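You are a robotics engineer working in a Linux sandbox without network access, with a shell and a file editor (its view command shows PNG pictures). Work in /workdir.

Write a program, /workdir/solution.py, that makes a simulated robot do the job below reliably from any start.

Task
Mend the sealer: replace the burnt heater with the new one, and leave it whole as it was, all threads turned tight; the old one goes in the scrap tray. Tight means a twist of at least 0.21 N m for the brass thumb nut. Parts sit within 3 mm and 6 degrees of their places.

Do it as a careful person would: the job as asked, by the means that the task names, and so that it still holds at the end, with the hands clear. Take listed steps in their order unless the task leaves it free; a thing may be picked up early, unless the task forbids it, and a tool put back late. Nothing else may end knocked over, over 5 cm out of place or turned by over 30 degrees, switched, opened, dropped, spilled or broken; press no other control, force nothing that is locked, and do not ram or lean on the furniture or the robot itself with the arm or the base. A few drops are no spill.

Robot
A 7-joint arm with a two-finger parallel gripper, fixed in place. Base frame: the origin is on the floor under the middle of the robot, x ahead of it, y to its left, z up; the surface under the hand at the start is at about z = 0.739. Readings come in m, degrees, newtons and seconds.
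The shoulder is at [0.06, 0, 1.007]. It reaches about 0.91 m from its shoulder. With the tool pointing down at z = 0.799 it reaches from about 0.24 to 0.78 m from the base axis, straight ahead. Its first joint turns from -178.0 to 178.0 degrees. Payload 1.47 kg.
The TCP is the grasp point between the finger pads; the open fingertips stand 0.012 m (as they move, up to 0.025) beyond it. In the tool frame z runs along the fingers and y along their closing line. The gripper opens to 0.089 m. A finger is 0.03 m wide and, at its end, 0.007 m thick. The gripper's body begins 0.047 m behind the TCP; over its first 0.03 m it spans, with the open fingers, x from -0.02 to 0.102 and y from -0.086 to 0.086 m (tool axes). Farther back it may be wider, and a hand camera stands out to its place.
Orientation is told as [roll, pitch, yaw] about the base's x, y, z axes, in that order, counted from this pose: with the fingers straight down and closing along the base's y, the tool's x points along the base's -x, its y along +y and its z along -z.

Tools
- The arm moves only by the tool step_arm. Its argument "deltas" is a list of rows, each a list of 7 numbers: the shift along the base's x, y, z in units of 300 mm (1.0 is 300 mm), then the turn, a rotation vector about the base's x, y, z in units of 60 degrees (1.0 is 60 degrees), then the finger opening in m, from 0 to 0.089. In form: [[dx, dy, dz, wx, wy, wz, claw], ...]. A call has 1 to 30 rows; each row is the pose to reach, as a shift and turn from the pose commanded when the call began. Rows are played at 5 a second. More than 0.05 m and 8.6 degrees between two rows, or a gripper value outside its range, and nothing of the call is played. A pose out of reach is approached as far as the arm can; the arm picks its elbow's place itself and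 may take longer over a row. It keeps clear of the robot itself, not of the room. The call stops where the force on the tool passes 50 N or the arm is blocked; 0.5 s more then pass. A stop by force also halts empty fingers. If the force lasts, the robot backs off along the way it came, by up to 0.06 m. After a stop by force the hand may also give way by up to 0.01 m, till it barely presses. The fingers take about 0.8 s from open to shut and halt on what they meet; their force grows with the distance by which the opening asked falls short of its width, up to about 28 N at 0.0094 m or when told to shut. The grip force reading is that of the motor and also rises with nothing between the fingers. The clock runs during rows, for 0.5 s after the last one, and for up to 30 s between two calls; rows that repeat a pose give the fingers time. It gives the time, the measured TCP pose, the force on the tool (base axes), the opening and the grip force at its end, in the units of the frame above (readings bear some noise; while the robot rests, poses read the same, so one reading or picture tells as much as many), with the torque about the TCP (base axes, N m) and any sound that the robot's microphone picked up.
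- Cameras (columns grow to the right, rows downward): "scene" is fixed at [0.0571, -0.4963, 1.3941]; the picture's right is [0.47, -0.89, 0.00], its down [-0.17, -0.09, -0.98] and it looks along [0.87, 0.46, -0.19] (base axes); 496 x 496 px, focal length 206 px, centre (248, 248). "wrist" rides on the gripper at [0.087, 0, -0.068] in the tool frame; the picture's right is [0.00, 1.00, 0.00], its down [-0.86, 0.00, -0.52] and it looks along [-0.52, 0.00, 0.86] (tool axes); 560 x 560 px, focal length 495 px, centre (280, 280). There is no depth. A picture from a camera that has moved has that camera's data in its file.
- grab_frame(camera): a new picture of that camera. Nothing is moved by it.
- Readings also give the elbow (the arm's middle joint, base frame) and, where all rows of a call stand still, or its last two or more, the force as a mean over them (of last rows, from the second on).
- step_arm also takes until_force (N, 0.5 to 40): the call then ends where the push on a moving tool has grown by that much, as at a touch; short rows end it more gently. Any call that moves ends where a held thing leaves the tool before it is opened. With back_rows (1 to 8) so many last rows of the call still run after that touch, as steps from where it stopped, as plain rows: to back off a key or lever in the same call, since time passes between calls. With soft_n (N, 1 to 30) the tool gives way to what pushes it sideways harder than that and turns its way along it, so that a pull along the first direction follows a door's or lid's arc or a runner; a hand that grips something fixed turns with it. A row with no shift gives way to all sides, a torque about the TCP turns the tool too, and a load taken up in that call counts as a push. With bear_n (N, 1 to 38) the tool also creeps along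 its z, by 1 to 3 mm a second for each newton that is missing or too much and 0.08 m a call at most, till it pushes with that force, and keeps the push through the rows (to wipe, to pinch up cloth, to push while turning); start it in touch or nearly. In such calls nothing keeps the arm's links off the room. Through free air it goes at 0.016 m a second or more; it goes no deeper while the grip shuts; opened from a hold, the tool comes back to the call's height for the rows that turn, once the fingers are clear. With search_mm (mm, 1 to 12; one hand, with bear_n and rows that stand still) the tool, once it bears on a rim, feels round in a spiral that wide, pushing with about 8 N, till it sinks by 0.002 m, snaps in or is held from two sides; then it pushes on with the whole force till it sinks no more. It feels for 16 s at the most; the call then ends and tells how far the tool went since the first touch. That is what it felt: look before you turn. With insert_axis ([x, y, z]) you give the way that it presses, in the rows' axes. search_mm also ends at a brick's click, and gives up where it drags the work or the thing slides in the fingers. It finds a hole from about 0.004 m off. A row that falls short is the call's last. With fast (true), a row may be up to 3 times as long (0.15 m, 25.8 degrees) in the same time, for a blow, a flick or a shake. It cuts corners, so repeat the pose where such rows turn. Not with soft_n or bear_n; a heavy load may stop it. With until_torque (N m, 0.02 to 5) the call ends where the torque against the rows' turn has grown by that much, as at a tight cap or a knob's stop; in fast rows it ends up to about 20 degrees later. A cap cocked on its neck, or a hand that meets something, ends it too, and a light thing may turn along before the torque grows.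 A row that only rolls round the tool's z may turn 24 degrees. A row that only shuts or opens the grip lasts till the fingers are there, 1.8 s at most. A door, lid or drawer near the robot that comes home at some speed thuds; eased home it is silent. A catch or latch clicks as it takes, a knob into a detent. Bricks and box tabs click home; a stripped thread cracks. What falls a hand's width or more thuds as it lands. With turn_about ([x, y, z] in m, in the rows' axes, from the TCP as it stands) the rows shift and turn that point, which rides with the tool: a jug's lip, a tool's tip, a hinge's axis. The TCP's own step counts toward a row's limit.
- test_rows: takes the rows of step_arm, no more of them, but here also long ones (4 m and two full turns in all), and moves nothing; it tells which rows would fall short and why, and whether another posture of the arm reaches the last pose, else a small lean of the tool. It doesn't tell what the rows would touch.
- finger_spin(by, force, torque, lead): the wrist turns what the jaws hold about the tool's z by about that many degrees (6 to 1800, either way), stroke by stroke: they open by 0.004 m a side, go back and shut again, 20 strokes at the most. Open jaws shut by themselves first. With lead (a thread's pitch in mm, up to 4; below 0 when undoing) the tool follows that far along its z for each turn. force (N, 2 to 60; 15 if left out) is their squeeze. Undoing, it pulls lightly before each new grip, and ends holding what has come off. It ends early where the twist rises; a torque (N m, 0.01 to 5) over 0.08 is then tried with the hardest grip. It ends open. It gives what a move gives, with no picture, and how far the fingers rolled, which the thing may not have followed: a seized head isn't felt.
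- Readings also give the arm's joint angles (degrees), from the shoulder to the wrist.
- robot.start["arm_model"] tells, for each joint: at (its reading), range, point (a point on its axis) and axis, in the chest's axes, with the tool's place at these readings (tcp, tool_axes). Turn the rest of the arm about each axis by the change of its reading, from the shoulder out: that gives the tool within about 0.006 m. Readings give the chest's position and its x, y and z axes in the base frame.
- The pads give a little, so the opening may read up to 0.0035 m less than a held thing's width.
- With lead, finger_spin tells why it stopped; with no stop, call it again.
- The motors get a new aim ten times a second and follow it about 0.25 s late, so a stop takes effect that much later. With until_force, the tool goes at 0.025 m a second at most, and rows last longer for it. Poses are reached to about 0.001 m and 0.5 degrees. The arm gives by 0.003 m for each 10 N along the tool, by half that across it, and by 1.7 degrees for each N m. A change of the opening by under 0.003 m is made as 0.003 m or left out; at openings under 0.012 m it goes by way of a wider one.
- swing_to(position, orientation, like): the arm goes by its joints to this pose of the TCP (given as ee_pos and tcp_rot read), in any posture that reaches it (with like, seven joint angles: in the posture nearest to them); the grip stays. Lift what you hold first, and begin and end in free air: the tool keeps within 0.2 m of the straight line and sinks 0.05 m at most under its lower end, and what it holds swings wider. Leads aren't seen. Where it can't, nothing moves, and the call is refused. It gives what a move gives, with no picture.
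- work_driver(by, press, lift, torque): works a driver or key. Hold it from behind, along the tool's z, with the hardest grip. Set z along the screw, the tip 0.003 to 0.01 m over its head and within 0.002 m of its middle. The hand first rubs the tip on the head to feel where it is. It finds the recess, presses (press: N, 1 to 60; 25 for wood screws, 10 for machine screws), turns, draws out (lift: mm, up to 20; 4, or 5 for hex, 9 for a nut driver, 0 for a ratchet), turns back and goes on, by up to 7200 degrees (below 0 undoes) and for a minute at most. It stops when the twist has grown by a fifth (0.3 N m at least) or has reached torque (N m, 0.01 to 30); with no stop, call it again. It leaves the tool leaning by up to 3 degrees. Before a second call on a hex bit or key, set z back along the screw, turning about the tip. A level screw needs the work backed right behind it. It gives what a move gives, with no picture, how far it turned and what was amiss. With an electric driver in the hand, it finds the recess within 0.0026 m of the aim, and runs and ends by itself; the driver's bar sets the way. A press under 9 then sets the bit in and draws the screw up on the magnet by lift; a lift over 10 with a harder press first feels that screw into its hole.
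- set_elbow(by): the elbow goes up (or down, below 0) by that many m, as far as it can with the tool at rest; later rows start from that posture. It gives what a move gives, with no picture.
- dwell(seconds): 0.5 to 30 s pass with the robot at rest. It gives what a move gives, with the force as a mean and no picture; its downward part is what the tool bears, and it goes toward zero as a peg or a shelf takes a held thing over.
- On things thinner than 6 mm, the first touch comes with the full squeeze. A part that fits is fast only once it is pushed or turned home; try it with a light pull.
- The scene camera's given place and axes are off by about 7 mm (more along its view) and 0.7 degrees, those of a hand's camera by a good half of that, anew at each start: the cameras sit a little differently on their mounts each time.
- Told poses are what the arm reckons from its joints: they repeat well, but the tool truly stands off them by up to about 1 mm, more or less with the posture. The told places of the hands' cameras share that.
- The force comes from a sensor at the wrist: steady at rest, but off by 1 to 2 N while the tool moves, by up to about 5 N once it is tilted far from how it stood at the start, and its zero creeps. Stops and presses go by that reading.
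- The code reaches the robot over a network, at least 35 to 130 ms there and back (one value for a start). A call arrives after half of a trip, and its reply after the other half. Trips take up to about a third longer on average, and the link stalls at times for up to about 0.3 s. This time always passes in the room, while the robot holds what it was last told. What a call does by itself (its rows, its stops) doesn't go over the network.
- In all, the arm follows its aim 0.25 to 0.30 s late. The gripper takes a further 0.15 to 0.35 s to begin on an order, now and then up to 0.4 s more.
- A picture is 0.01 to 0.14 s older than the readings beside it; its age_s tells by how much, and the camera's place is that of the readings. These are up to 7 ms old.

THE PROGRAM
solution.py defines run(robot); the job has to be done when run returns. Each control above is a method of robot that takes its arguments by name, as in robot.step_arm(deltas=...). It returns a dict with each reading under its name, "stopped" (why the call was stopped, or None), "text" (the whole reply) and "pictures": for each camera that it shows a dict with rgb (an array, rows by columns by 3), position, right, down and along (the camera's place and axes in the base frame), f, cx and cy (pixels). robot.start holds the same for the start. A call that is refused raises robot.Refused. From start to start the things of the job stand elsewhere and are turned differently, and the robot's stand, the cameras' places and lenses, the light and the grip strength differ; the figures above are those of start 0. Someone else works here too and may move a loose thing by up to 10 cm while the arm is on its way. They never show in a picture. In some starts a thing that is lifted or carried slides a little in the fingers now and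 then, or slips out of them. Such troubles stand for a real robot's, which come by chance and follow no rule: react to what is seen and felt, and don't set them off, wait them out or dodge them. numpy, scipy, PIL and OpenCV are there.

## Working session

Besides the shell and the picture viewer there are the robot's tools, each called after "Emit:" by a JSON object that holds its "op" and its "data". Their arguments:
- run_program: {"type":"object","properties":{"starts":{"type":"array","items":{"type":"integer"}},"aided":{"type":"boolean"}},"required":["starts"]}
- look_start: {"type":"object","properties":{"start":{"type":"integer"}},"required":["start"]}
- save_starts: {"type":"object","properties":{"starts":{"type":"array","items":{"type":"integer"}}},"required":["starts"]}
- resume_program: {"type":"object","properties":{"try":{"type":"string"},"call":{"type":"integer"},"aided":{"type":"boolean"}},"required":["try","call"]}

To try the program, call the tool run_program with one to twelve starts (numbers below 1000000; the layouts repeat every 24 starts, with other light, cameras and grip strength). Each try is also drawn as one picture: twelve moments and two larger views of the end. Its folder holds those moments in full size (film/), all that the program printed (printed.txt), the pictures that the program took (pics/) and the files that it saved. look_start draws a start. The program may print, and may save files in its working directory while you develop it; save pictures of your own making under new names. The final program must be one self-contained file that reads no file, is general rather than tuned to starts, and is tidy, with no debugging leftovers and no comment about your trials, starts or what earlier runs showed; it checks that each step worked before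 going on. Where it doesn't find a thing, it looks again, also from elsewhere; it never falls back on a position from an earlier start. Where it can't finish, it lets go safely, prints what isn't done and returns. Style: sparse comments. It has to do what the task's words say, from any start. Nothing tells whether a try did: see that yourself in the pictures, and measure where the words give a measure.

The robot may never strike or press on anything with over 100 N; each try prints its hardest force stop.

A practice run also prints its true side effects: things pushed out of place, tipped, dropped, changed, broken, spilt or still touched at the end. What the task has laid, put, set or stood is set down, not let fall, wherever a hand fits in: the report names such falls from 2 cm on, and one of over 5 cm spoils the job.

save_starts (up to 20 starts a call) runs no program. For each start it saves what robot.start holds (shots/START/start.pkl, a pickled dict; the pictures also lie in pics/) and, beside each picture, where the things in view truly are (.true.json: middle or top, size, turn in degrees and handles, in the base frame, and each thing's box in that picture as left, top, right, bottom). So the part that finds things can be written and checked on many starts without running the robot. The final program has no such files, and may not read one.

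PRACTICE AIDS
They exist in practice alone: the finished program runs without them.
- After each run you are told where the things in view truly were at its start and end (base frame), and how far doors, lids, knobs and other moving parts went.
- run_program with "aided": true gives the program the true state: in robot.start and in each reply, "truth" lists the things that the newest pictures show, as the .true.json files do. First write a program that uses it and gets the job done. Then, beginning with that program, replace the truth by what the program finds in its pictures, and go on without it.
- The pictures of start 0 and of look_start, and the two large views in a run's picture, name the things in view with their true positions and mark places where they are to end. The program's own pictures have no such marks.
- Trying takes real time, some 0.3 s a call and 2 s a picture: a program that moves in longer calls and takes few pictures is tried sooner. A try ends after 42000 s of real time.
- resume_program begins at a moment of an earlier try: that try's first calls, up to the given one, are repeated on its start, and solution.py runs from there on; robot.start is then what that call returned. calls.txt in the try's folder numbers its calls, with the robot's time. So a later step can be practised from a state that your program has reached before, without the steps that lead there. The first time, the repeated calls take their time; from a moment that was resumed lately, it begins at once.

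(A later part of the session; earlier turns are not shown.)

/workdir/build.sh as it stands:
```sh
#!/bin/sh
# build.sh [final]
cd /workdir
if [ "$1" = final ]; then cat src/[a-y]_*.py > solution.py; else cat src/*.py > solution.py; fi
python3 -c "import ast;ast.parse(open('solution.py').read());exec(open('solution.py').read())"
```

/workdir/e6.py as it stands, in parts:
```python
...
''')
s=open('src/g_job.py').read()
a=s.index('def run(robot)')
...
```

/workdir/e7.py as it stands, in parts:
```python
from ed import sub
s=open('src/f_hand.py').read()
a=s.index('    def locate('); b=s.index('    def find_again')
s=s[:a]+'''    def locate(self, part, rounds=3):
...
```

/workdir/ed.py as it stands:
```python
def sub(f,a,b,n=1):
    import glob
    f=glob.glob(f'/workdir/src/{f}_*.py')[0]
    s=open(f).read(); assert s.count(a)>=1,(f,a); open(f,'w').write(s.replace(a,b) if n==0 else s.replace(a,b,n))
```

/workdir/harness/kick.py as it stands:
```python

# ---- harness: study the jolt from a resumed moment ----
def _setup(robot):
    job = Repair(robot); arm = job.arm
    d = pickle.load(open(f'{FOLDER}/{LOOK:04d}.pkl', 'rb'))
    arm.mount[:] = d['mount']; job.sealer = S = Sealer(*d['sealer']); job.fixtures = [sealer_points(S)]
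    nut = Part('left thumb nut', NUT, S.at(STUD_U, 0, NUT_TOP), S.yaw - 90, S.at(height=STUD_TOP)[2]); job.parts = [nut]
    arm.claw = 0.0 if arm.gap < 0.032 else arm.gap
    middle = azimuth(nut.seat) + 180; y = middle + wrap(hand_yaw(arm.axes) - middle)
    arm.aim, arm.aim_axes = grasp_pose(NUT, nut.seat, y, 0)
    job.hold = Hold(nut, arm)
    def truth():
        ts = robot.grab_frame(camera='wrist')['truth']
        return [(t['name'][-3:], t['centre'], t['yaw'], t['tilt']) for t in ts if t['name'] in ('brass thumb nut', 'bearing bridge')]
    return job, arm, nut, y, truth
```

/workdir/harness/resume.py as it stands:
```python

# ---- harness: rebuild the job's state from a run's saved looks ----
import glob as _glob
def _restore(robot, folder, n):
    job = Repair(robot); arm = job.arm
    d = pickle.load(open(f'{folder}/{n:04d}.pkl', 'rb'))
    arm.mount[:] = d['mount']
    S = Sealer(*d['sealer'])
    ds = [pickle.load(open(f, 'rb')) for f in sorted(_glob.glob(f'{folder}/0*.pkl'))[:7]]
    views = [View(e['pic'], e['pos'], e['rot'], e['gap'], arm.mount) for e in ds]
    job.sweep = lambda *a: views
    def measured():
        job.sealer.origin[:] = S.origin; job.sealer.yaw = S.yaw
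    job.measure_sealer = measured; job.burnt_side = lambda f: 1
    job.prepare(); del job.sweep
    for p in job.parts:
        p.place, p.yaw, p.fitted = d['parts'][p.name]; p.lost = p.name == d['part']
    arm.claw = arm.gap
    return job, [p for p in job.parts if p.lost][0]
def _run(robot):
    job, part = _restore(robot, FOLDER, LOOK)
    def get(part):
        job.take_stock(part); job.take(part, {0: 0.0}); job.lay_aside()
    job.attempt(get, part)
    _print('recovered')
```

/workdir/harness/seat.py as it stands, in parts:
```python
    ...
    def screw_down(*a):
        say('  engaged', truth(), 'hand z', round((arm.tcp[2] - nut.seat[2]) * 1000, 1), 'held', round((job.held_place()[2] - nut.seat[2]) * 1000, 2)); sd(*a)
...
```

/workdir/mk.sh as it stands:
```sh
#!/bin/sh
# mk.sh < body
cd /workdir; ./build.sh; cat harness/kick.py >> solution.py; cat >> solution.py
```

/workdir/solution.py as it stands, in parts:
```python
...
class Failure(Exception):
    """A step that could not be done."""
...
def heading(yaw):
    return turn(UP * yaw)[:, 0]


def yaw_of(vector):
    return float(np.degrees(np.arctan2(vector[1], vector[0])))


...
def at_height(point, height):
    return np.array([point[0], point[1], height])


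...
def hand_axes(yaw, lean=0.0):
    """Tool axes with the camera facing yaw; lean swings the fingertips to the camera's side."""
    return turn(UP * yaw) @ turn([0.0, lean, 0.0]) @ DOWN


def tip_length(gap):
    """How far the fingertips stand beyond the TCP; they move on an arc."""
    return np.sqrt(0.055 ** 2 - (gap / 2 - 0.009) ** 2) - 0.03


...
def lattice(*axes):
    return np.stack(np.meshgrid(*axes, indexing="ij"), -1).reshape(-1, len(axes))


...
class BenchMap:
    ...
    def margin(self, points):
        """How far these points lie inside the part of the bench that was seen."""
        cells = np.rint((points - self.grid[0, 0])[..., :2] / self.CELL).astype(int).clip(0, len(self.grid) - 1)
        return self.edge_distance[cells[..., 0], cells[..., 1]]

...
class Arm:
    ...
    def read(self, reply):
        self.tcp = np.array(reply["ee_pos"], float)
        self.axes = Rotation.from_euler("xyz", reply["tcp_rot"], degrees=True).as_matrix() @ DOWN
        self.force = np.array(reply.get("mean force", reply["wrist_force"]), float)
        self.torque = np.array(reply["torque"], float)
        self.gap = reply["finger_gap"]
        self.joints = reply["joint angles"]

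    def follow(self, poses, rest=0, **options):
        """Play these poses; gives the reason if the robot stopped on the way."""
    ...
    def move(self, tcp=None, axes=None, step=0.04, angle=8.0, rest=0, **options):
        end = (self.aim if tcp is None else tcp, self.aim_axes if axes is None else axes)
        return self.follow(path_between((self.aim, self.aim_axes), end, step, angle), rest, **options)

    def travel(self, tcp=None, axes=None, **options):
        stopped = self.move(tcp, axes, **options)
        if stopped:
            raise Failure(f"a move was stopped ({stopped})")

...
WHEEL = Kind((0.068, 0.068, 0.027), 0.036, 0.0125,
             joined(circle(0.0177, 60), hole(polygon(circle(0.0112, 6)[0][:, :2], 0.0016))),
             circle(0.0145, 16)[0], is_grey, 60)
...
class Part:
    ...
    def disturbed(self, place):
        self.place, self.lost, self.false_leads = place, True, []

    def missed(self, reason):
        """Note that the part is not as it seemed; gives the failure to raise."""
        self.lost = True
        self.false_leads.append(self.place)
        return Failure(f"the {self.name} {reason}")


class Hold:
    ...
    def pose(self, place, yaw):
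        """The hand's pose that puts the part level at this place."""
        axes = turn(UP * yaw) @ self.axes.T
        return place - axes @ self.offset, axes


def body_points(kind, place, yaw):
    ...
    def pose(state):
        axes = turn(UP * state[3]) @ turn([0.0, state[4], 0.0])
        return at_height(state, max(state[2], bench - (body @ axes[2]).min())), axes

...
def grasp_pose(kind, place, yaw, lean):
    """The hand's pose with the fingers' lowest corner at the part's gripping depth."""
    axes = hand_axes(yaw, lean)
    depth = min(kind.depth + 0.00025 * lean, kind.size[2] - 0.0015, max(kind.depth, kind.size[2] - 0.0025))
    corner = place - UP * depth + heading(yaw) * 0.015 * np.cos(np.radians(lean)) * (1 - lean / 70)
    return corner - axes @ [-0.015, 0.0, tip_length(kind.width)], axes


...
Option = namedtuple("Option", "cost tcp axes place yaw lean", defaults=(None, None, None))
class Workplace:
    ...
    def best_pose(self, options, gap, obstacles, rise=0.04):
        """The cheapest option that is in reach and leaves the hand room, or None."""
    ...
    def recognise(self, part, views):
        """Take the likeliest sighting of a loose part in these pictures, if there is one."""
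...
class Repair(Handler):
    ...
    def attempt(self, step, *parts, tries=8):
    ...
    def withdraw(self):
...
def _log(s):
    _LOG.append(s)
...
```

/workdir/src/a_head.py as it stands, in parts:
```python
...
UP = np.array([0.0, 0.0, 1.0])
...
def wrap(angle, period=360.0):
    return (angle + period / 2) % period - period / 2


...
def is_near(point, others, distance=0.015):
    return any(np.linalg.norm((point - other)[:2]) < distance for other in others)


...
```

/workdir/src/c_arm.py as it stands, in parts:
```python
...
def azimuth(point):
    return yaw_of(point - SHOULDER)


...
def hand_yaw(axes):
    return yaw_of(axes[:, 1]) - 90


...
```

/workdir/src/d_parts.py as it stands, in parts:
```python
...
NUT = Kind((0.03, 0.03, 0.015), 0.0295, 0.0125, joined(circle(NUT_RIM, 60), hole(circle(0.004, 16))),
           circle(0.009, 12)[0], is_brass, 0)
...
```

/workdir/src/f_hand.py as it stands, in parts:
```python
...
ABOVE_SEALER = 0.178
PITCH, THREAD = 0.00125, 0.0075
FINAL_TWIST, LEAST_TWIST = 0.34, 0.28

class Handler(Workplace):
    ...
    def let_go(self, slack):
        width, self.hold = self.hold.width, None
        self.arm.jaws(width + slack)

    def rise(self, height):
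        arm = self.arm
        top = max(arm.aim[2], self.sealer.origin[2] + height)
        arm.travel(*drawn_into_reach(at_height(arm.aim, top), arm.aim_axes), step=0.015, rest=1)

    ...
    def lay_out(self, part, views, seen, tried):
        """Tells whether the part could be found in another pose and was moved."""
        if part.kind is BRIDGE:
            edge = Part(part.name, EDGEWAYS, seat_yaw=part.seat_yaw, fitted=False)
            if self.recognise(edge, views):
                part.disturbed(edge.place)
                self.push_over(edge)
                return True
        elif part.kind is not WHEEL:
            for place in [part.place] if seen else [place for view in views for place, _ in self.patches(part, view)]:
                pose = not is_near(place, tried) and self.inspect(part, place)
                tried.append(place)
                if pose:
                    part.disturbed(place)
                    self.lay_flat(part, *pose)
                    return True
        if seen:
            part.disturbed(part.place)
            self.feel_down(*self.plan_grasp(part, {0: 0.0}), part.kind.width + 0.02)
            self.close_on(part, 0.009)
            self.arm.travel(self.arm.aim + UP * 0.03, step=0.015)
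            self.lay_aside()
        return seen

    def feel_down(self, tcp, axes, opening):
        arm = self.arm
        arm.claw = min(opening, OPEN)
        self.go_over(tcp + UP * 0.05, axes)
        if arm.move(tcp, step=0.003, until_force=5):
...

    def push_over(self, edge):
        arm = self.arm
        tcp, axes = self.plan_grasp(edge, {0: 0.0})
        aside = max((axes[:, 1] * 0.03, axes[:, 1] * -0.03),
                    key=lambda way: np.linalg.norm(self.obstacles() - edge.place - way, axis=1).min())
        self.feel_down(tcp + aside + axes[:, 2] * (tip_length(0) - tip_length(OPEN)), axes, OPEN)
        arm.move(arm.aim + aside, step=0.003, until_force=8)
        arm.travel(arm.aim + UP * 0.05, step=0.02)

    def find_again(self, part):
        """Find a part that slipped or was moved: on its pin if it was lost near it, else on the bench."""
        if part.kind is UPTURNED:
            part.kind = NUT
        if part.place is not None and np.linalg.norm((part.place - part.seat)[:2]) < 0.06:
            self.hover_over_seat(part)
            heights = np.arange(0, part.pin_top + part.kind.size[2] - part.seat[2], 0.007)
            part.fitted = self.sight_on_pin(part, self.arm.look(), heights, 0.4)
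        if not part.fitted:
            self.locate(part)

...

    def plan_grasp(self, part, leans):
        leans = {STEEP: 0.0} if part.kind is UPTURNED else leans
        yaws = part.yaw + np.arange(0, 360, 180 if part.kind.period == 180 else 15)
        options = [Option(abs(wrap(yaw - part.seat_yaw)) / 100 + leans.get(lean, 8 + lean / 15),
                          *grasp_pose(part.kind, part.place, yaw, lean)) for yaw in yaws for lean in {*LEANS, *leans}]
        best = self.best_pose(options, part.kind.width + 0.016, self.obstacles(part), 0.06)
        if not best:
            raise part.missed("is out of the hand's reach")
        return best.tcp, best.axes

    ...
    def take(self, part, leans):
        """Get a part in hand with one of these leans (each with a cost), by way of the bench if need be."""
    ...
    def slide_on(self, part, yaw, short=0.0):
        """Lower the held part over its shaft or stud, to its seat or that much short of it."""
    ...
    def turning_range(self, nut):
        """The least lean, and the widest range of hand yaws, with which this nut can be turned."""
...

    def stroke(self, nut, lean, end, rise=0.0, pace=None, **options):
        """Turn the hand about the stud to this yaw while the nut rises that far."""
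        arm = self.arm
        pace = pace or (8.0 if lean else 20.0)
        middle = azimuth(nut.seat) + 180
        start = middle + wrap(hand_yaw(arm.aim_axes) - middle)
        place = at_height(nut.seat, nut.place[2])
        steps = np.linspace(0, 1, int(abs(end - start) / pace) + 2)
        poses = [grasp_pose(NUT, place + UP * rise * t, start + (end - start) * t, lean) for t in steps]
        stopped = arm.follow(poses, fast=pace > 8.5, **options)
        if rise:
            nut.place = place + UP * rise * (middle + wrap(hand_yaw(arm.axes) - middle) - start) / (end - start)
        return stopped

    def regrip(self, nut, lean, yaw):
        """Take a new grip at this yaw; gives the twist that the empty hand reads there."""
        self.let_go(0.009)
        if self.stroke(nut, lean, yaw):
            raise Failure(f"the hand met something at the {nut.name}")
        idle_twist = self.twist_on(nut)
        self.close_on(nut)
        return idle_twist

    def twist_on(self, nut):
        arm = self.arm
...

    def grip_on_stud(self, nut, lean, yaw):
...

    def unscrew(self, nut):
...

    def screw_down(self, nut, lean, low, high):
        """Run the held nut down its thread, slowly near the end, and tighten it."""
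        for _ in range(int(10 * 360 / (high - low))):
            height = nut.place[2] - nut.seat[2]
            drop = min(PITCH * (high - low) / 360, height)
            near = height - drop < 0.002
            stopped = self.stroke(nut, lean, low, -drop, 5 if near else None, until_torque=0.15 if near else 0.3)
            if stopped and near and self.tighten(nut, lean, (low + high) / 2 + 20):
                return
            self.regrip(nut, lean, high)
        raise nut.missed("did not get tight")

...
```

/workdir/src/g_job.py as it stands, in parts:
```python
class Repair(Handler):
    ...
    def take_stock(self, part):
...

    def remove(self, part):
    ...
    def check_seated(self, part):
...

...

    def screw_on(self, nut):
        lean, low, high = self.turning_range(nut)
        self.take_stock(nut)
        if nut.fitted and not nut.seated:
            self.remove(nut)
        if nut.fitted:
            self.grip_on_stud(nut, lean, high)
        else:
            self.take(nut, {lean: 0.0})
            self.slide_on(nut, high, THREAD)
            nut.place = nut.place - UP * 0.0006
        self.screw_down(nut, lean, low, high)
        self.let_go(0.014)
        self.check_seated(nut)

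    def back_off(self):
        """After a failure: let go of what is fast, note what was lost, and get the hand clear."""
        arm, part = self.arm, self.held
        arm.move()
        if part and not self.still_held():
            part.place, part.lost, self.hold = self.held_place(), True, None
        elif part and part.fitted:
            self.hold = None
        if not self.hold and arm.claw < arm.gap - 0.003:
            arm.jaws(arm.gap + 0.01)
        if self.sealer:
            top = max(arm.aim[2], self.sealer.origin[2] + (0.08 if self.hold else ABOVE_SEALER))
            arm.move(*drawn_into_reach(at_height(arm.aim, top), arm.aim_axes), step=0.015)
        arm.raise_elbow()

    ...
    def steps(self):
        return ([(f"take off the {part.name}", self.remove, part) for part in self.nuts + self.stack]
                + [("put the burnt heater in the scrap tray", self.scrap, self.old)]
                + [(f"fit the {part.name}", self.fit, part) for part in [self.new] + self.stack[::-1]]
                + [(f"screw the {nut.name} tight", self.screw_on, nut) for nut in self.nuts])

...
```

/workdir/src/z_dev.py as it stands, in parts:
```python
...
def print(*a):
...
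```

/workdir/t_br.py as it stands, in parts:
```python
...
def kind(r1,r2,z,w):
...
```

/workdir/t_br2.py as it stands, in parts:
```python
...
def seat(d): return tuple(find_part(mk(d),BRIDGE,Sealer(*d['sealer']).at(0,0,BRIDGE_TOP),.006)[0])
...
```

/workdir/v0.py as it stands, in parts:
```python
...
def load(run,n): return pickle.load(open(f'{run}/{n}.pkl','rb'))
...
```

Emit:
{"op": "run_program", "data": {"starts": [153,144,143], "aided": true}}

```text
start 153: the program ran to its end; ended at 1248 s after 683 calls; force stops 0; side effects: none; picture: runs/035_start153/film.png
truly, at the start (base frame, m): insulating washer middle [0.685, -0.046, 0.781], turned -80.0 degrees; heater middle [0.623, 0.145, 0.747], turned -49.0 degrees; heater middle [0.697, -0.114, 0.797], turned -80.0 degrees; knurled fin wheel middle [0.685, -0.046, 0.822], turned -80.0 degrees; knurled fin wheel middle [0.697, -0.114, 0.822], turned -80.0 degrees; bearing bridge middle [0.691, -0.08, 0.853], turned -80.0 degrees; brass thumb nut middle [0.674, 0.019, 0.866], turned -80.0 degrees; brass thumb nut middle [0.708, -0.178, 0.866], turned -80.0 degrees; burnt heater middle [0.685, -0.046, 0.797], turned -80.0 degrees; scrap tray top [0.818, 0.307, 0.74], turned -80.0 degrees
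truly, at the end (base frame, m): insulating washer middle [0.685, -0.046, 0.781], turned -80.0 degrees; insulating washer middle [0.697, -0.114, 0.781], turned -80.0 degrees; heater middle [0.623, 0.145, 0.747], turned -49.0 degrees; heater middle [0.697, -0.114, 0.797], turned -80.0 degrees; knurled fin wheel middle [0.685, -0.046, 0.822], turned -80.0 degrees; knurled fin wheel middle [0.697, -0.114, 0.822], turned -80.0 degrees; bronze wheel collar middle [0.685, -0.046, 0.841], turned -80.0 degrees; bearing bridge middle [0.692, -0.08, 0.854], turned -80.0 degrees; brass thumb nut middle [0.674, 0.019, 0.866], turned -99.0 degrees; brass thumb nut middle [0.6, -0.259, 0.744], turned -33.0 degrees; burnt heater middle [0.685, -0.046, 0.797], turned -80.0 degrees; scrap tray top [0.818, 0.307, 0.74], turned -80.0 degrees; leaflet middle [0.998, -0.018, 0.869], turned -101.0 degrees; scrap tray middle [0.818, 0.307, 0.751], turned -80.0 degrees
Trying again: the left thumb nut slid in the fingers
Trying again: the left thumb nut was not gripped

start 144: the program ran to its end; ended at 1208 s after 655 calls; force stops 0; side effects: none; picture: runs/035_start144/film.png
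truly, at the start (base frame, m): insulating washer middle [0.682, -0.062, 0.778], turned -77.0 degrees; insulating washer middle [0.698, -0.13, 0.778], turned -77.0 degrees; heater middle [0.714, 0.131, 0.744], turned -47.0 degrees; heater middle [0.698, -0.13, 0.794], turned -77.0 degrees; knurled fin wheel middle [0.682, -0.062, 0.819], turned -77.0 degrees; knurled fin wheel middle [0.698, -0.13, 0.819], turned -77.0 degrees; bronze wheel collar middle [0.682, -0.062, 0.838], turned -77.0 degrees; bronze wheel collar middle [0.698, -0.13, 0.838], turned -77.0 degrees; bearing bridge middle [0.69, -0.096, 0.85], turned -77.0 degrees; brass thumb nut middle [0.667, 0.001, 0.863], turned -77.0 degrees; brass thumb nut middle [0.713, -0.193, 0.863], turned -77.0 degrees; burnt heater middle [0.682, -0.062, 0.794], turned -77.0 degrees; scrap tray top [0.793, 0.298, 0.737], turned -77.0 degrees
truly, at the end (base frame, m): insulating washer middle [0.682, -0.062, 0.778], turned -77.0 degrees; insulating washer middle [0.698, -0.13, 0.778], turned -77.0 degrees; heater middle [0.714, 0.131, 0.744], turned -47.0 degrees; heater middle [0.698, -0.13, 0.794], turned -77.0 degrees; knurled fin wheel middle [0.682, -0.062, 0.819], turned -77.0 degrees; knurled fin wheel middle [0.698, -0.13, 0.819], turned -77.0 degrees; bronze wheel collar middle [0.682, -0.062, 0.838], turned -77.0 degrees; bearing bridge middle [0.69, -0.097, 0.851], turned -77.0 degrees; brass thumb nut middle [0.667, 0.001, 0.863], turned 0.0 degrees; burnt heater middle [0.682, -0.062, 0.794], turned -77.0 degrees; scrap tray top [0.793, 0.298, 0.737], turned -77.0 degrees; leaflet middle [0.973, -0.121, 0.866], turned -92.0 degrees; scrap tray middle [0.793, 0.298, 0.748], turned -77.0 degrees
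Trying again: the bridge left no room for the fingers

start 143: the program ran to its end; ended at 1103 s after 633 calls; force stops 0; side effects: none; picture: runs/035_start143/film.png
truly, at the start (base frame, m): insulating washer middle [0.624, 0.236, 0.781], turned -58.0 degrees; insulating washer middle [0.661, 0.177, 0.781], turned -58.0 degrees; heater middle [0.53, 0.397, 0.747], turned -115.0 degrees; heater middle [0.661, 0.177, 0.797], turned -58.0 degrees; knurled fin wheel middle [0.624, 0.236, 0.822], turned -58.0 degrees; knurled fin wheel middle [0.661, 0.177, 0.822], turned -58.0 degrees; bronze wheel collar middle [0.624, 0.236, 0.841], turned -58.0 degrees; bronze wheel collar middle [0.661, 0.177, 0.841], turned -58.0 degrees; bearing bridge middle [0.643, 0.206, 0.853], turned -58.0 degrees; brass thumb nut middle [0.589, 0.291, 0.866], turned -58.0 degrees; brass thumb nut middle [0.696, 0.122, 0.866], turned -58.0 degrees; burnt heater middle [0.624, 0.236, 0.797], turned -58.0 degrees; scrap tray top [0.612, 0.612, 0.74], turned -58.0 degrees
truly, at the end (base frame, m): insulating washer middle [0.624, 0.236, 0.781], turned -58.0 degrees; insulating washer middle [0.661, 0.177, 0.781], turned -58.0 degrees; heater middle [0.53, 0.397, 0.747], turned -115.0 degrees; heater middle [0.661, 0.177, 0.797], turned -58.0 degrees; knurled fin wheel middle [0.624, 0.236, 0.822], turned -58.0 degrees; knurled fin wheel middle [0.661, 0.177, 0.822], turned -58.0 degrees; bronze wheel collar middle [0.624, 0.236, 0.841], turned -58.0 degrees; bearing bridge middle [0.643, 0.206, 0.853], turned -58.0 degrees; brass thumb nut middle [0.589, 0.291, 0.866], turned 61.0 degrees; burnt heater middle [0.624, 0.236, 0.797], turned -58.0 degrees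; scrap tray top [0.612, 0.612, 0.74], turned -58.0 degrees; leaflet middle [0.889, 0.395, 0.869], turned -45.0 degrees; scrap tray middle [0.612, 0.612, 0.751], turned -58.0 degrees
```

```bash
cd /workdir && tail -n 30 runs/035*/seat.txt
```

```text
==> runs/035_start143/seat.txt <==
untouched 0 220.0
  start (-58.0, 0.866, [0.858, 0.873], 0)
  loose (2.0, 0.866, [0.858, 0.873], 0)
  snug (-54.0, 0.866, [0.858, 0.873], 0)
  tight (-65.0, 0.866, [0.858, 0.873], 0) [0.21, 0.09, 0.08, 0.34, 0.34, 0.49]
nut only
  engaged (-25.0, 0.873, [0.866, 0.881], 0) hand z 19.3 held 7.5
  snug (-29.0, 0.866, [0.858, 0.873], 0)
  tight (-38.0, 0.866, [0.858, 0.873], 0) [0.19, 0.22, 0.27, 0.29, 0.34, 0.37, 0.44]
no bridge
  engaged (5.0, 0.873, [0.866, 0.881], 0) hand z 20.1 held 7.4
  snug (20.0, 0.866, [0.858, 0.873], 0)
  tight (4.0, 0.866, [0.858, 0.873], 0) [0.2, 0.2, 0.24, 0.24, 0.24, 0.19, 0.17, 0.14, 0.08, 0.21, 0.26, 0.29, 0.3, 0.29, 0.29, 0.38, 0.48]
bridge re-put
  engaged (66.0, 0.873, [0.866, 0.881], 0) hand z 19.6 held 7.2
  snug (66.0, 0.866, [0.858, 0.873], 0)
  tight (61.0, 0.866, [0.858, 0.873], 0) [0.22, 0.38, 0.47]

==> runs/035_start144/seat.txt <==
untouched 0 220.00000000000003
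  start (-77.0, 0.863, [0.855, 0.87], 0)
  loose (-17.0, 0.863, [0.856, 0.871], 0)
  snug (-75.0, 0.863, [0.855, 0.87], 0)
  tight (-82.0, 0.863, [0.855, 0.87], 0) [0.2, 0.28, 0.34, 0.29, 0.29, 0.26, 0.02, 0.2, 0.18, 0.13, 0.08, 0.2, 0.29, 0.38, 0.39]
nut only
  engaged (-54.0, 0.87, [0.863, 0.878], 0) hand z 19.5 held 7.1
  snug (-58.0, 0.863, [0.855, 0.87], 0)
  tight (-68.0, 0.863, [0.855, 0.87], 0) [0.18, 0.2, 0.24, 0.26, 0.31, 0.35, 0.31, 0.42]
no bridge
  engaged (-28.0, 0.87, [0.863, 0.878], 0) hand z 19.8 held 7.4
  snug (-14.0, 0.863, [0.856, 0.871], 0)
  tight (-29.0, 0.863, [0.855, 0.87], 0) [0.19, 0.21, 0.25, 0.27, 0.29, 0.29, 0.27, 0.33, 0.29, 0.26, 0.24, 0.19, 0.15, 0.14, 0.08, 0.16, 0.26, 0.37, 0.48]
bridge re-put
  engaged (6.0, 0.87, [0.863, 0.878], 0) hand z 19.5 held 7.5
  snug (6.0, 0.863, [0.856, 0.871], 0)
  tight (0.0, 0.863, [0.856, 0.871], 0) [0.14, 0.33, 0.39, 0.35]

==> runs/035_start153/seat.txt <==
untouched 0 220.00000000000003
  start (-80.0, 0.866, [0.858, 0.873], 0)
  loose (-20.0, 0.866, [0.859, 0.874], 0)
  snug (-76.0, 0.866, [0.858, 0.873], 0)
  tight (-87.0, 0.866, [0.858, 0.873], 0) [0.14, 0.26, 0.26, 0.32, 0.36, 0.33, 0.31, 0.27, 0.24, 0.18, 0.18, 0.17, 0.14, 0.06, 0.16, 0.24, 0.36, 0.41, 0.38]
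nut only
  engaged (-53.0, 0.873, [0.866, 0.881], 0) hand z 19.5 held 7.1
  snug (-56.0, 0.866, [0.858, 0.873], 0)
  tight (-66.0, 0.866, [0.858, 0.873], 0) [0.17, 0.19, 0.22, 0.27, 0.3, 0.33, 0.36, 0.38]
no bridge
  engaged (-142.0, 0.873, [0.866, 0.881], 0) hand z 19.6 held 7.7
  snug (-130.0, 0.866, [0.859, 0.874], 0)
  tight (-144.0, 0.866, [0.858, 0.873], 0) [0.22, 0.22, 0.26, 0.27, 0.29, 0.29, 0.28, 0.24, 0.22, 0.19, 0.15, 0.11, 0.07, 0.14, 0.22, 0.34, 0.45, 0.45]
bridge re-put
  engaged (-94.0, 0.873, [0.866, 0.881], 0) hand z 19.4 held 7.3
  snug (-93.0, 0.866, [0.859, 0.874], 0)
  tight (-99.0, 0.866, [0.859, 0.874], 0) [0.13, 0.16, 0.08, 0.16, 0.2, 0.26, 0.27, 0.37, 0.4]
```

```bash
cd /workdir
cat > harness/phase.py <<'E'

def _phases(robot, job, nut, targets, cycles=2):
    arm = job.arm; lean, low, high = job.turning_range(nut); mid = (low + high) / 2; out = open('phase.txt', 'w')
    def say(*a): out.write(' '.join(map(str, a)) + '\n'); out.flush()
    def yaw():
        ts = [t for t in robot.grab_frame(camera='wrist')['truth'] if t['name'] == 'brass thumb nut' and is_near(np.array(t['centre']), [nut.seat])]
        return round(wrap(ts[0]['yaw'] - job.sealer.yaw + 90))
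    class Kick(Exception): pass
    def tighten(nut, lean, start):
        idle = job.regrip(nut, lean, start); y0 = yaw(); tw = []
        for y in start - np.arange(2, 41, 2):
            p = arm.tcp; s = job.stroke(nut, lean, y, pace=3); tw.append(round(float(job.twist_on(nut) - idle) * 100))
            if s or np.linalg.norm(arm.tcp - p) > 0.0012:
                say('  KICK snug', y0, tw, 'now', yaw(), s and s[55:70]); raise Kick
            if sum(tw[-3:]) / 300 > FINAL_TWIST: break
        say('  snug', y0, 'tight', yaw(), tw); return True
    job.tighten = tighten
    try:
        for target in targets:
            middle = azimuth(nut.seat) + 180; now = middle + wrap(hand_yaw(arm.aim_axes) - middle)
            y = now + wrap(target - yaw())
            if y > high + 25 or y < low + 30: y = high + 20 - (high + 20 - y) % 90
            job.slide_on(nut, y, THREAD); say('engaged', yaw()); nut.place = nut.place - UP * 0.0006
            job.screw_down(nut, lean, low, high)
            for _ in range(cycles - 1):
                job.regrip(nut, lean, mid); job.stroke(nut, lean, mid + 20, pace=4); job.stroke(nut, lean, mid + 50)
                job.stroke(nut, lean, mid - 40, pace=5, until_torque=0.15); tighten(nut, lean, mid + 20)
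            job.let_go(0.014); job.rise(ABOVE_SEALER); nut.place = nut.seat.copy(); job.unscrew(nut)
    except Kick:
        pass
E
(cat harness/phase.py; cat <<'E'
FOLDER='/workdir/runs/032_start153'; LOOK=339
def _run(robot):
    job, arm, nut, y, truth = _setup(robot)
    d = pickle.load(open(f'{FOLDER}/{LOOK:04d}.pkl', 'rb'))
    arm.aim, arm.aim_axes = arm.tcp, arm.axes; nut.fitted = False
    job.hold.offset, job.hold.axes = d['held'][1:]; job.check_hold = lambda t: None
    _phases(robot, job, nut, [30, 50, 20, 44, 40, 42])
E
) | ./mk.sh
```

```text
(no output)
```

Emit:
{"op": "resume_program", "data": {"try": "032_start153", "call": 338, "aided": true}}

```text
start 153: the program ran to its end; ended at 2023 s after 761 calls; force stops 1, the hardest at 57 N; side effects: fin nut0 is still touched; picture: runs/036_start153/film.png
truly, at the start (base frame, m): insulating washer middle [0.685, -0.046, 0.781], turned -80.0 degrees; heater middle [0.623, 0.145, 0.747], turned -49.0 degrees; heater middle [0.697, -0.114, 0.797], turned -80.0 degrees; knurled fin wheel middle [0.685, -0.046, 0.822], turned -80.0 degrees; knurled fin wheel middle [0.697, -0.114, 0.822], turned -80.0 degrees; bearing bridge middle [0.691, -0.08, 0.853], turned -80.0 degrees; brass thumb nut middle [0.674, 0.019, 0.866], turned -80.0 degrees; brass thumb nut middle [0.708, -0.178, 0.866], turned -80.0 degrees; burnt heater middle [0.685, -0.046, 0.797], turned -80.0 degrees; scrap tray top [0.818, 0.307, 0.74], turned -80.0 degrees
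truly, at the end (base frame, m): insulating washer middle [0.685, -0.046, 0.781], turned -80.0 degrees; heater middle [0.685, -0.046, 0.797], turned -19.0 degrees; heater middle [0.697, -0.114, 0.797], turned -80.0 degrees; knurled fin wheel middle [0.685, -0.046, 0.822], turned -81.0 degrees; knurled fin wheel middle [0.697, -0.114, 0.822], turned -80.0 degrees; bronze wheel collar middle [0.686, -0.046, 0.841], turned -71.0 degrees; bearing bridge middle [0.691, -0.08, 0.854], turned -80.0 degrees; brass thumb nut middle [0.674, 0.019, 0.866], turned -114.0 degrees; brass thumb nut middle [0.6, -0.258, 0.744], turned -35.0 degrees; burnt heater middle [0.817, 0.308, 0.751], turned 10.0 degrees; scrap tray top [0.818, 0.307, 0.74], turned -80.0 degrees; leaflet middle [0.998, -0.018, 0.869], turned -101.0 degrees; scrap tray middle [0.818, 0.307, 0.751], turned -80.0 degrees
```

```bash
cd /workdir && cat runs/036*/phase.txt
```

```text
engaged 30
  snug 33 tight 26 [9, 32, 36, 31, 31, 31, 31, 25, 24, 23, 19, 15, 4, 17, 26, 34, 43]
  snug 31 tight 23 [30, 30, 28, 31, 11, 33, 33, 30, 32, 25, 22, 19, 17, 18, 17, 24, 30, 42, 45]
engaged 50
  snug 51 tight 45 [7, 14, 20, 23, 31, 36, 42]
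  snug 51 tight 44 [11, 17, 21, 27, 32, 32, 38, 43]
engaged 20
  snug 25 tight 15 [5, 20, 23, 29, 30, 38, 42]
  snug 21 tight 16 [9, 18, 24, 29, 35, 33, 41]
engaged 44
  snug 44 tight 40 [23, 22, 18, 17, 9, 19, 24, 33, 33, 43]
  snug 43 tight 39 [22, 18, 17, 11, 3, 14, 26, 31, 36, 42]
engaged 40
  snug 43 tight 35 [15, 26, 19, 18, 9, 12, 12, 20, 29, 31, 39, 43]
  KICK snug 41 [26, 27, 23, 21, 15, 12, 5] now -34 t at 57 N (the 
```

```bash
cd /workdir && python3 - <<'E'
import pickle,cv2,numpy as np
ims=[]
for n in (339,418,336):
    d=pickle.load(open(f'runs/032_start153/{n:04d}.pkl','rb')); rgb=np.asarray(d['pic']['rgb']).astype(np.uint8)
    r,g,b=[rgb[...,i].astype(float) for i in range(3)]
    m=(r>60)&(b<0.55*r)&(g>0.5*r)
    from scipy import ndimage
    L,k=ndimage.label(m); l=np.bincount(L.ravel())[1:].argmax()+1
    y,x=np.argwhere(L==l).mean(0).astype(int); p=np.pad(rgb,((100,100),(100,100),(0,0)))
    ims.append(cv2.resize(p[y+10:y+190,x+10:x+190],None,fx=2.5,fy=2.5,interpolation=cv2.INTER_CUBIC))
cv2.imwrite('pics/nutzoom.png',np.hstack(ims)[...,::-1])
E
```

```text
(no output)
```

View /workdir/pics/nutzoom.png

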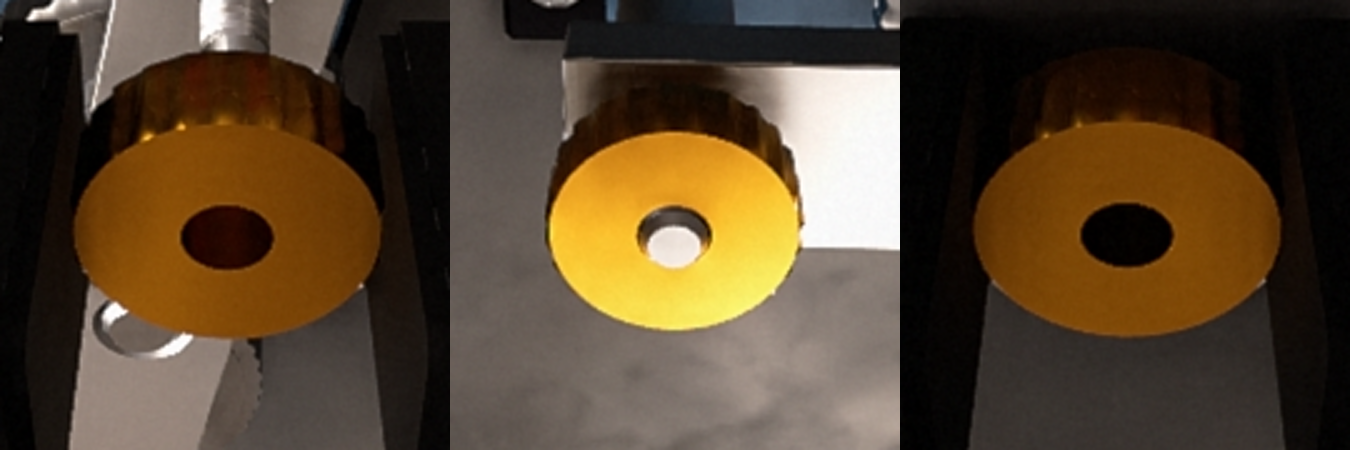

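```bash
cd /workdir && cat harness/drop.py; cat ed.py; python3 - <<'E'
import cv2,glob,numpy as np
fs=sorted(glob.glob('runs/031_start144/pics/3*_wrist.png'))
print([f[-13:-10] for f in fs])
ims=[cv2.putText(cv2.resize(cv2.imread(f),(330,330)),f[-13:-10],(5,20),0,.7,(0,0,255),2) for f in fs[1:5]]
cv2.imwrite('pics/m144.png',np.hstack(ims))
E
```

```text
# ---- harness: let a part fall, then get it back ----
_TN={'left thumb nut':'brass thumb nut','right thumb nut':'brass thumb nut','bridge':'bearing bridge','collar':'bronze wheel collar','wheel':'knurled fin wheel','burnt heater':'burnt heater','new heater':'heater'}
def _truth(job, part, tag):
    S = job.sealer; M = np.array([heading(S.yaw + 90), heading(S.yaw), UP])
    for cam in ('scene', 'wrist'):
        r = job.arm.robot.grab_frame(camera=cam)
        ts = [t for t in r.get('truth') or [] if t['name'] == _TN[part.name] and t['centre'][2] < S.origin[2] + 0.055]
        if ts: break
    _log(f'TRUTH {tag} {part.name} ' + str([(np.round(M @ (t['centre'] - S.origin) * 1000).tolist(), t['tilt']) for t in ts]))
    return ts
def _run(robot):
    job = Repair(robot); arm = job.arm
    job.attempt(job.prepare, tries=3)
    rng = np.random.default_rng(int(abs(job.sealer.origin[0]) * 1e6))
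    out = []
    def get(part):
        if job.hold: job.lay_aside()
        if part.lost: job.find_again(part)
        job.take(part, {0: 0.0})
    def drop(part, lo, hi):
        get(part)
        job.rise(0.09)
        arm.travel(arm.aim, turn(heading(hand_yaw(arm.aim_axes)) * rng.uniform(20, 50)) @ arm.aim_axes if part.kind is BRIDGE else hand_axes(hand_yaw(arm.aim_axes), rng.uniform(lo, hi) + 30 * (part.kind is BURNT)), rest=1)
        job.rise(rng.uniform(0.1, 0.16))
        part.place, part.lost, job.hold = job.held_place(), True, None
        arm.jaws(0.08); robot.dwell(seconds=3)
    for step in job.steps()[:NSTEPS]:
        job.attempt(*step[1:])
    if NSTEPS == 5: job.attempt(job.remove, job.old)
    for name in ORDER:
        part = [p for p in job.parts if p.name == name][0]
        if part.lost: continue
        try:
            job.attempt(drop, part, *TILT, tries=3)
            out.append(name[:6] + str([t['tilt'] for t in _truth(job, part, 'fell')]))
            job.attempt(get, part, tries=3)
            out[-1] += str([t['tilt'] for t in _truth(job, part, 'held')])
            job.attempt(job.remove, part)
        except Failure as e:
            out.append(str(e))
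    _print(*out)
def sub(f,a,b,n=1):
    import glob
    f=glob.glob(f'/workdir/src/{f}_*.py')[0]
    s=open(f).read(); assert s.count(a)>=1,(f,a); open(f,'w').write(s.replace(a,b) if n==0 else s.replace(a,b,n))
['300', '303', '312', '314', '318', '322', '329', '331', '335', '339', '345', '347', '353', '360', '366', '368', '376', '380', '384', '388', '392', '397']
```

View /workdir/pics/m144.png

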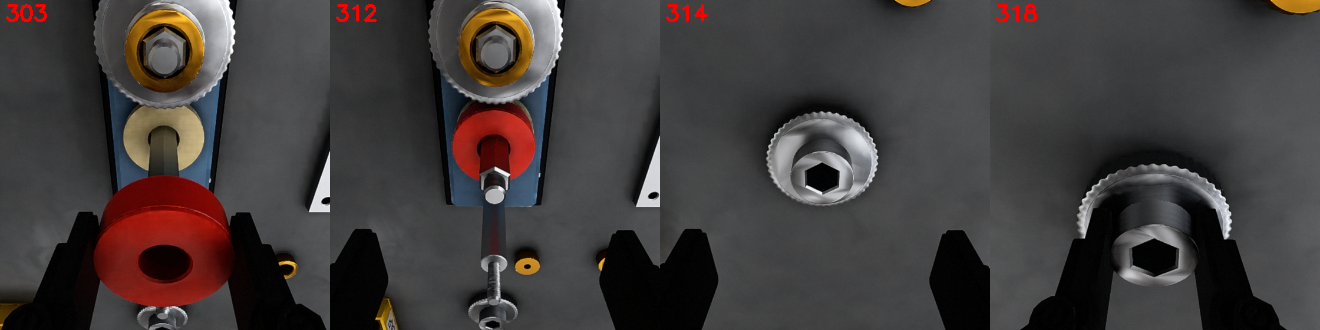

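```bash
cd /workdir && python3 - <<'E'
import cv2,glob,numpy as np
fs=[f'runs/031_start144/pics/{n}_wrist.png' for n in (347,353,360,366,368,376,380,384)]
ims=[cv2.putText(cv2.resize(cv2.imread(f),(300,300)),f[-13:-10],(5,20),0,.7,(0,0,255),2) for f in fs]
cv2.imwrite('pics/m144.png',np.vstack([np.hstack(ims[:4]),np.hstack(ims[4:])]))
E
```

```text
(no output)
```

View /workdir/pics/m144.png

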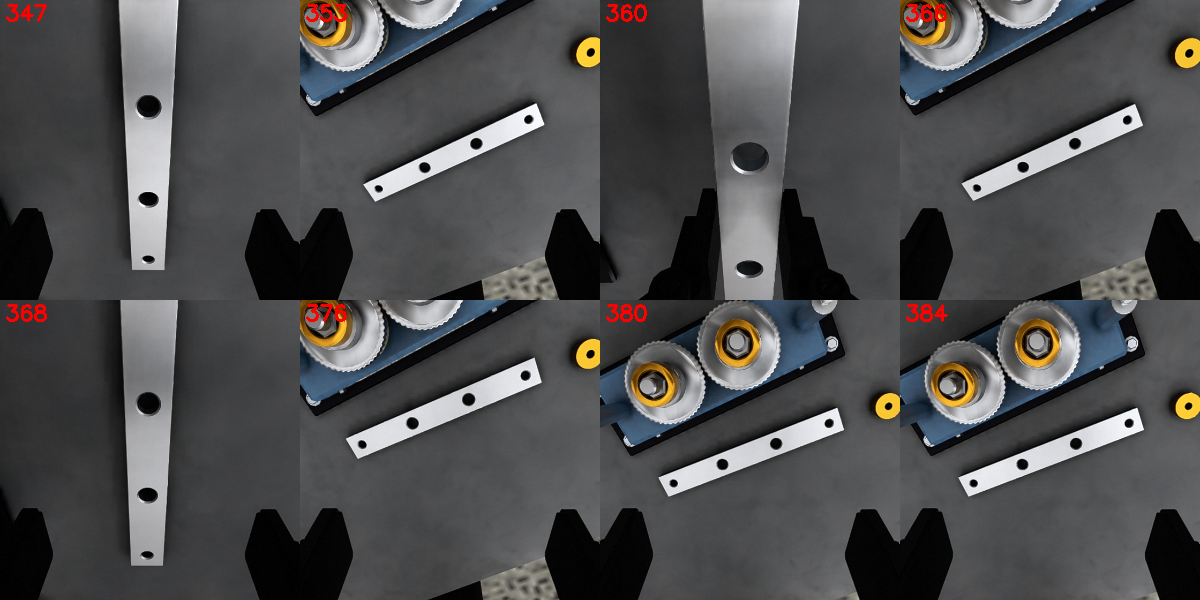

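```bash
cd /workdir && python3 - <<'E'
from ed import sub
import re
s=open('src/f_hand.py').read()
a=s.index('    def push_over'); b=s.index('    def find_again')
s=s[:a]+'''    def shove(self, bar):
        """Hook the shut fingers behind the bridge and draw it sideways: off its edge, and toward more room."""
        arm, obstacles, options = self.arm, self.obstacles(bar), []
        for yaw, lean in lattice([bar.yaw - 90, bar.yaw + 90], [-25, 25]):
            axes, way = hand_axes(yaw, lean), heading(yaw) * -np.sign(lean)
            corner = bar.place - way * (bar.kind.size[1] / 2 + 0.008)
            after = body_points(bar.kind, bar.place + way * 0.04, bar.yaw)
            room = min(cKDTree(obstacles).query(after)[0].min(), self.bench.margin(after).min(), 0.08)
            tcp = corner - axes @ [-0.015 * np.sign(lean), 0.0, tip_length(0)]
            options.append(Option(-200 * room, tcp, axes, yaw=yaw_of(way)))
        best = self.best_pose(options, 0.0, obstacles, 0.05)
        if not best:
            raise Failure(f"the hand cannot get at the {bar.name}")
        self.feel_down(best.tcp - UP * 0.008, best.axes, 0.0)
        arm.move(arm.aim + heading(best.yaw) * 0.045, step=0.003, until_force=8)
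        arm.travel(arm.aim - heading(best.yaw) * 0.005)
        arm.travel(arm.aim + UP * 0.05, step=0.02)

'''+s[b:]
a=s.index('    def stroke'); b=s.index('    def regrip')
s=s[:a]+'''    def yaw_at(self, nut, axes):
        """A hand's yaw, counted from the middle of the wrist's range."""
        middle = azimuth(nut.seat) + 180
        return middle + wrap(hand_yaw(axes) - middle)

    def stroke(self, nut, lean, end, rise=0.0, pace=None, **options):
        """Turn the hand about the stud to this yaw while the nut rises that far."""
        arm = self.arm
        pace = pace or (8.0 if lean else 20.0)
        start = self.yaw_at(nut, arm.aim_axes)
        place = at_height(nut.seat, nut.place[2])
        steps = np.linspace(0, 1, int(abs(end - start) / pace) + 2)
        poses = [grasp_pose(NUT, place + UP * rise * t, start + (end - start) * t, lean) for t in steps]
        stopped = arm.follow(poses, fast=pace > 8.5, **options)
        if self.hold:
            turned = self.yaw_at(nut, arm.aim_axes) - start
            nut.place, nut.yaw = place + UP * (rise and rise * turned / (end - start)), nut.yaw + turned
        return stopped

'''+s[b:]
a=s.index('    def screw_down')
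s=s[:a]+'''    def screw_down(self, nut, lean, low, high, degrees):
        """Run the held nut that far down its thread, slowly near the end; tells whether it got snug before."""
        end = nut.yaw - degrees
        for _ in range(int(degrees / (high - low)) + 4):
            start, height = self.yaw_at(nut, self.arm.aim_axes), nut.place[2] - nut.seat[2]
            angle = min(start - low, nut.yaw - end)
            drop = min(PITCH * angle / 360, height)
            near = height - drop < 0.002
            pace, limit = (5, SNUG_TWIST) if near else (None, 2 * SNUG_TWIST)
            if self.stroke(nut, lean, start - angle, -drop, pace, until_torque=limit) and near:
                return True
            if nut.yaw < end + 10:
                break
            self.regrip(nut, lean, high)
        return False

    def tighten(self, nut, lean, start):
        """Turn on in small steps up to the final twist, or as far as the fingers can before they slip."""
        idle_twist = self.regrip(nut, lean, start)
        twists = []
        for yaw in start - np.arange(2, 41, 2):
            if self.stroke(nut, lean, yaw, pace=3):
                raise nut.missed("jolted the hand")
            twists.append(self.twist_on(nut) - idle_twist)
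            if sum(twists[-3:]) / 3 > FINAL_TWIST:
                return True
            if len(twists) > 5 and np.mean(twists) < 0.08:
                return False
        return np.mean(sorted(twists)[-4:]) > LEAST_TWIST
'''
open('src/f_hand.py','w').write(s)
sub('f','''FINAL_TWIST, LEAST_TWIST = 0.34, 0.28''','''SNUG_TWIST, LEAST_TWIST, FINAL_TWIST = 0.15, 0.28, 0.34
# A nut is set on at this turn from its first pose, give or take whole facets, so as to seat without catching.
NUT_START, FACET = 33, 30''')
sub('f','''            if self.recognise(edge, views):
                part.disturbed(edge.place)
                self.push_over(edge)
                return True
''','''            on_edge = self.recognise(edge, views)
            if on_edge or seen and not self.best_grasp(part, {0: 0.0}):
                part.disturbed(edge.place if on_edge else part.place)
                self.shove(edge if on_edge else part)
                return True
''')
sub('f','''    def plan_grasp(self, part, leans):
''','''    def best_grasp(self, part, leans):
''')
sub('f','''        best = self.best_pose(options, part.kind.width + 0.016, self.obstacles(part), 0.06)
''','''        return self.best_pose(options, part.kind.width + 0.016, self.obstacles(part), 0.06)

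    def plan_grasp(self, part, leans):
        best = self.best_grasp(part, leans)
''')
sub('d','''        if part.kind is not WHEEL:
''','''        if part.kind is not WHEEL and part.kind is not NUT:
''')
s=open('src/g_job.py').read()
a=s.index('    def screw_on'); b=s.index('    def back_off')
s=s[:a]+'''    def screw_on(self, nut):
        """Run a nut down to an eighth of a turn short of the bridge, which one nut alone would tilt."""
        lean, low, high = self.turning_range(nut)
        self.take_stock(nut)
        if nut.seated:
            return
        self.remove(nut)
        self.take(nut, {lean: 0.0})
        yaw = nut.seat_yaw + NUT_START
        yaw += (high - self.yaw_at(nut, self.hold.pose(nut.seat, yaw)[1])) // FACET * FACET
        self.slide_on(nut, yaw, THREAD)
        nut.place = nut.place - UP * 0.0006
        self.screw_down(nut, lean, low, high, 360 * THREAD / PITCH - 45)
        self.let_go(0.014)
        self.check_seated(nut)

    def turn_tight(self, nut):
        lean, low, high = self.turning_range(nut)
        self.screw_on(nut)
        nut.place = nut.seat
        self.grip_on_stud(nut, lean, high)
        if not (self.screw_down(nut, lean, low, high, 1080) and self.tighten(nut, lean, (low + high) / 2 + 20)):
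            raise nut.missed("did not get tight")
        self.let_go(0.014)
        self.check_seated(nut)

'''+s[b:]
open('src/g_job.py','w').write(s)
sub('g','''                + [(f"screw the {nut.name} tight", self.screw_on, nut) for nut in self.nuts])''','''                + [(f"screw on the {nut.name}", self.screw_on, nut) for nut in self.nuts]
                + [(f"turn the {nut.name} tight", self.turn_tight, nut) for nut in self.nuts[::-1]]
                + [(f"check that the {self.nuts[1].name} has stayed tight", self.turn_tight, self.nuts[1])])''')
E
./build.sh; cat harness/resume.py >> solution.py; ls runs/032_start144/*.pkl | tail -12 | xargs -n1 basename | tr '\n' ' '; echo "FOLDER='/workdir/runs/032_start144'; LOOK=303" >> solution.py; tail -2 runs/031_start144/calls.txt
```

```text
0323.pkl 0327.pkl 0330.pkl 0337.pkl 0340.pkl 0344.pkl 0347.pkl 0426.pkl 0428.pkl 0432.pkl 0435.pkl 0506.pkl 353 674.8 s step_arm
354 676.2 s step_arm
```

Emit:
{"op": "resume_program", "data": {"try": "031_start144", "call": 354, "aided": true}}

```text
start 144: the program ran to its end; ended at 676 s after 0 calls; force stops 0; side effects: none; picture: runs/037_start144/film.png
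truly, at the start (base frame, m): insulating washer middle [0.682, -0.062, 0.778], turned -77.0 degrees; insulating washer middle [0.698, -0.13, 0.778], turned -77.0 degrees; heater middle [0.714, 0.131, 0.744], turned -47.0 degrees; heater middle [0.698, -0.13, 0.794], turned -77.0 degrees; knurled fin wheel middle [0.682, -0.062, 0.819], turned -77.0 degrees; knurled fin wheel middle [0.698, -0.13, 0.819], turned -77.0 degrees; bronze wheel collar middle [0.682, -0.062, 0.838], turned -77.0 degrees; bronze wheel collar middle [0.698, -0.13, 0.838], turned -77.0 degrees; bearing bridge middle [0.69, -0.096, 0.85], turned -77.0 degrees; brass thumb nut middle [0.667, 0.001, 0.863], turned -77.0 degrees; brass thumb nut middle [0.713, -0.193, 0.863], turned -77.0 degrees; burnt heater middle [0.682, -0.062, 0.794], turned -77.0 degrees; scrap tray top [0.793, 0.298, 0.737], turned -77.0 degrees
truly, at the end (base frame, m): knurled fin wheel middle [0.682, -0.063, 0.819], turned -77.0 degrees; knurled fin wheel middle [0.698, -0.13, 0.819], turned -77.0 degrees; bearing bridge middle [0.585, -0.115, 0.738], turned -80.0 degrees; brass thumb nut middle [0.601, 0.109, 0.741], turned -43.0 degrees; burnt heater middle [0.793, 0.298, 0.748], turned 3.0 degrees; scrap tray top [0.793, 0.298, 0.737], turned -77.0 degrees
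rnt_side(self.measure_sealer(next(self.asides)))
                           ~~~~~~~~~~~~~~~~~~~^^^^^^^^^^^^^^^
```

```bash
cd /workdir && cut -c1-150 runs/037*/log.txt | grep -v FIND | head -40
```

```text
Traceback (most recent call last):
  File "solution.py", line 1660, in run
    _run(_Spy(robot))
    ~~~~^^^^^^^^^^^^^
  File "solution.py", line 1685, in _run
    job, part = _restore(robot, FOLDER, LOOK)
                ~~~~~~~~^^^^^^^^^^^^^^^^^^^^^
  File "solution.py", line 1679, in _restore
    job.prepare(); del job.sweep
    ~~~~~~~~~~~^^
  File "solution.py", line 1398, in prepare
    side = self.burnt_side(self.measure_sealer(next(self.asides)))
                           ~~~~~~~~~~~~~~~~~~~^^^^^^^^^^^^^^^^^^^
TypeError: _restore.<locals>.measured() takes 0 positional arguments but 1 was given

PRINT rnt_side(self.measure_sealer(next(self.asides)))
                           ~~~~~~~~~~~~~~~~~~~^^^^^^^^^^^^^^^^^^^
TypeError: _restore.<locals>.measured() takes 0 positional arguments but 1 was given
```

```bash
cd /workdir && sed -i 's/def measured():/def measured(aside):/' harness/resume.py && ./build.sh; cat harness/resume.py >> solution.py; cat >> solution.py <<'E'
FOLDER='/workdir/runs/032_start144'; LOOK=303
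def _run(robot):
    job, part = _restore(robot, FOLDER, LOOK)
    for nut in job.nuts: nut.yaw = nut.seat_yaw + 40
    for name, step, part in job.steps()[9:]:
        job.attempt(step, part); _log('DONE ' + name)
    job.withdraw()
E
```

```text
(no output)
```

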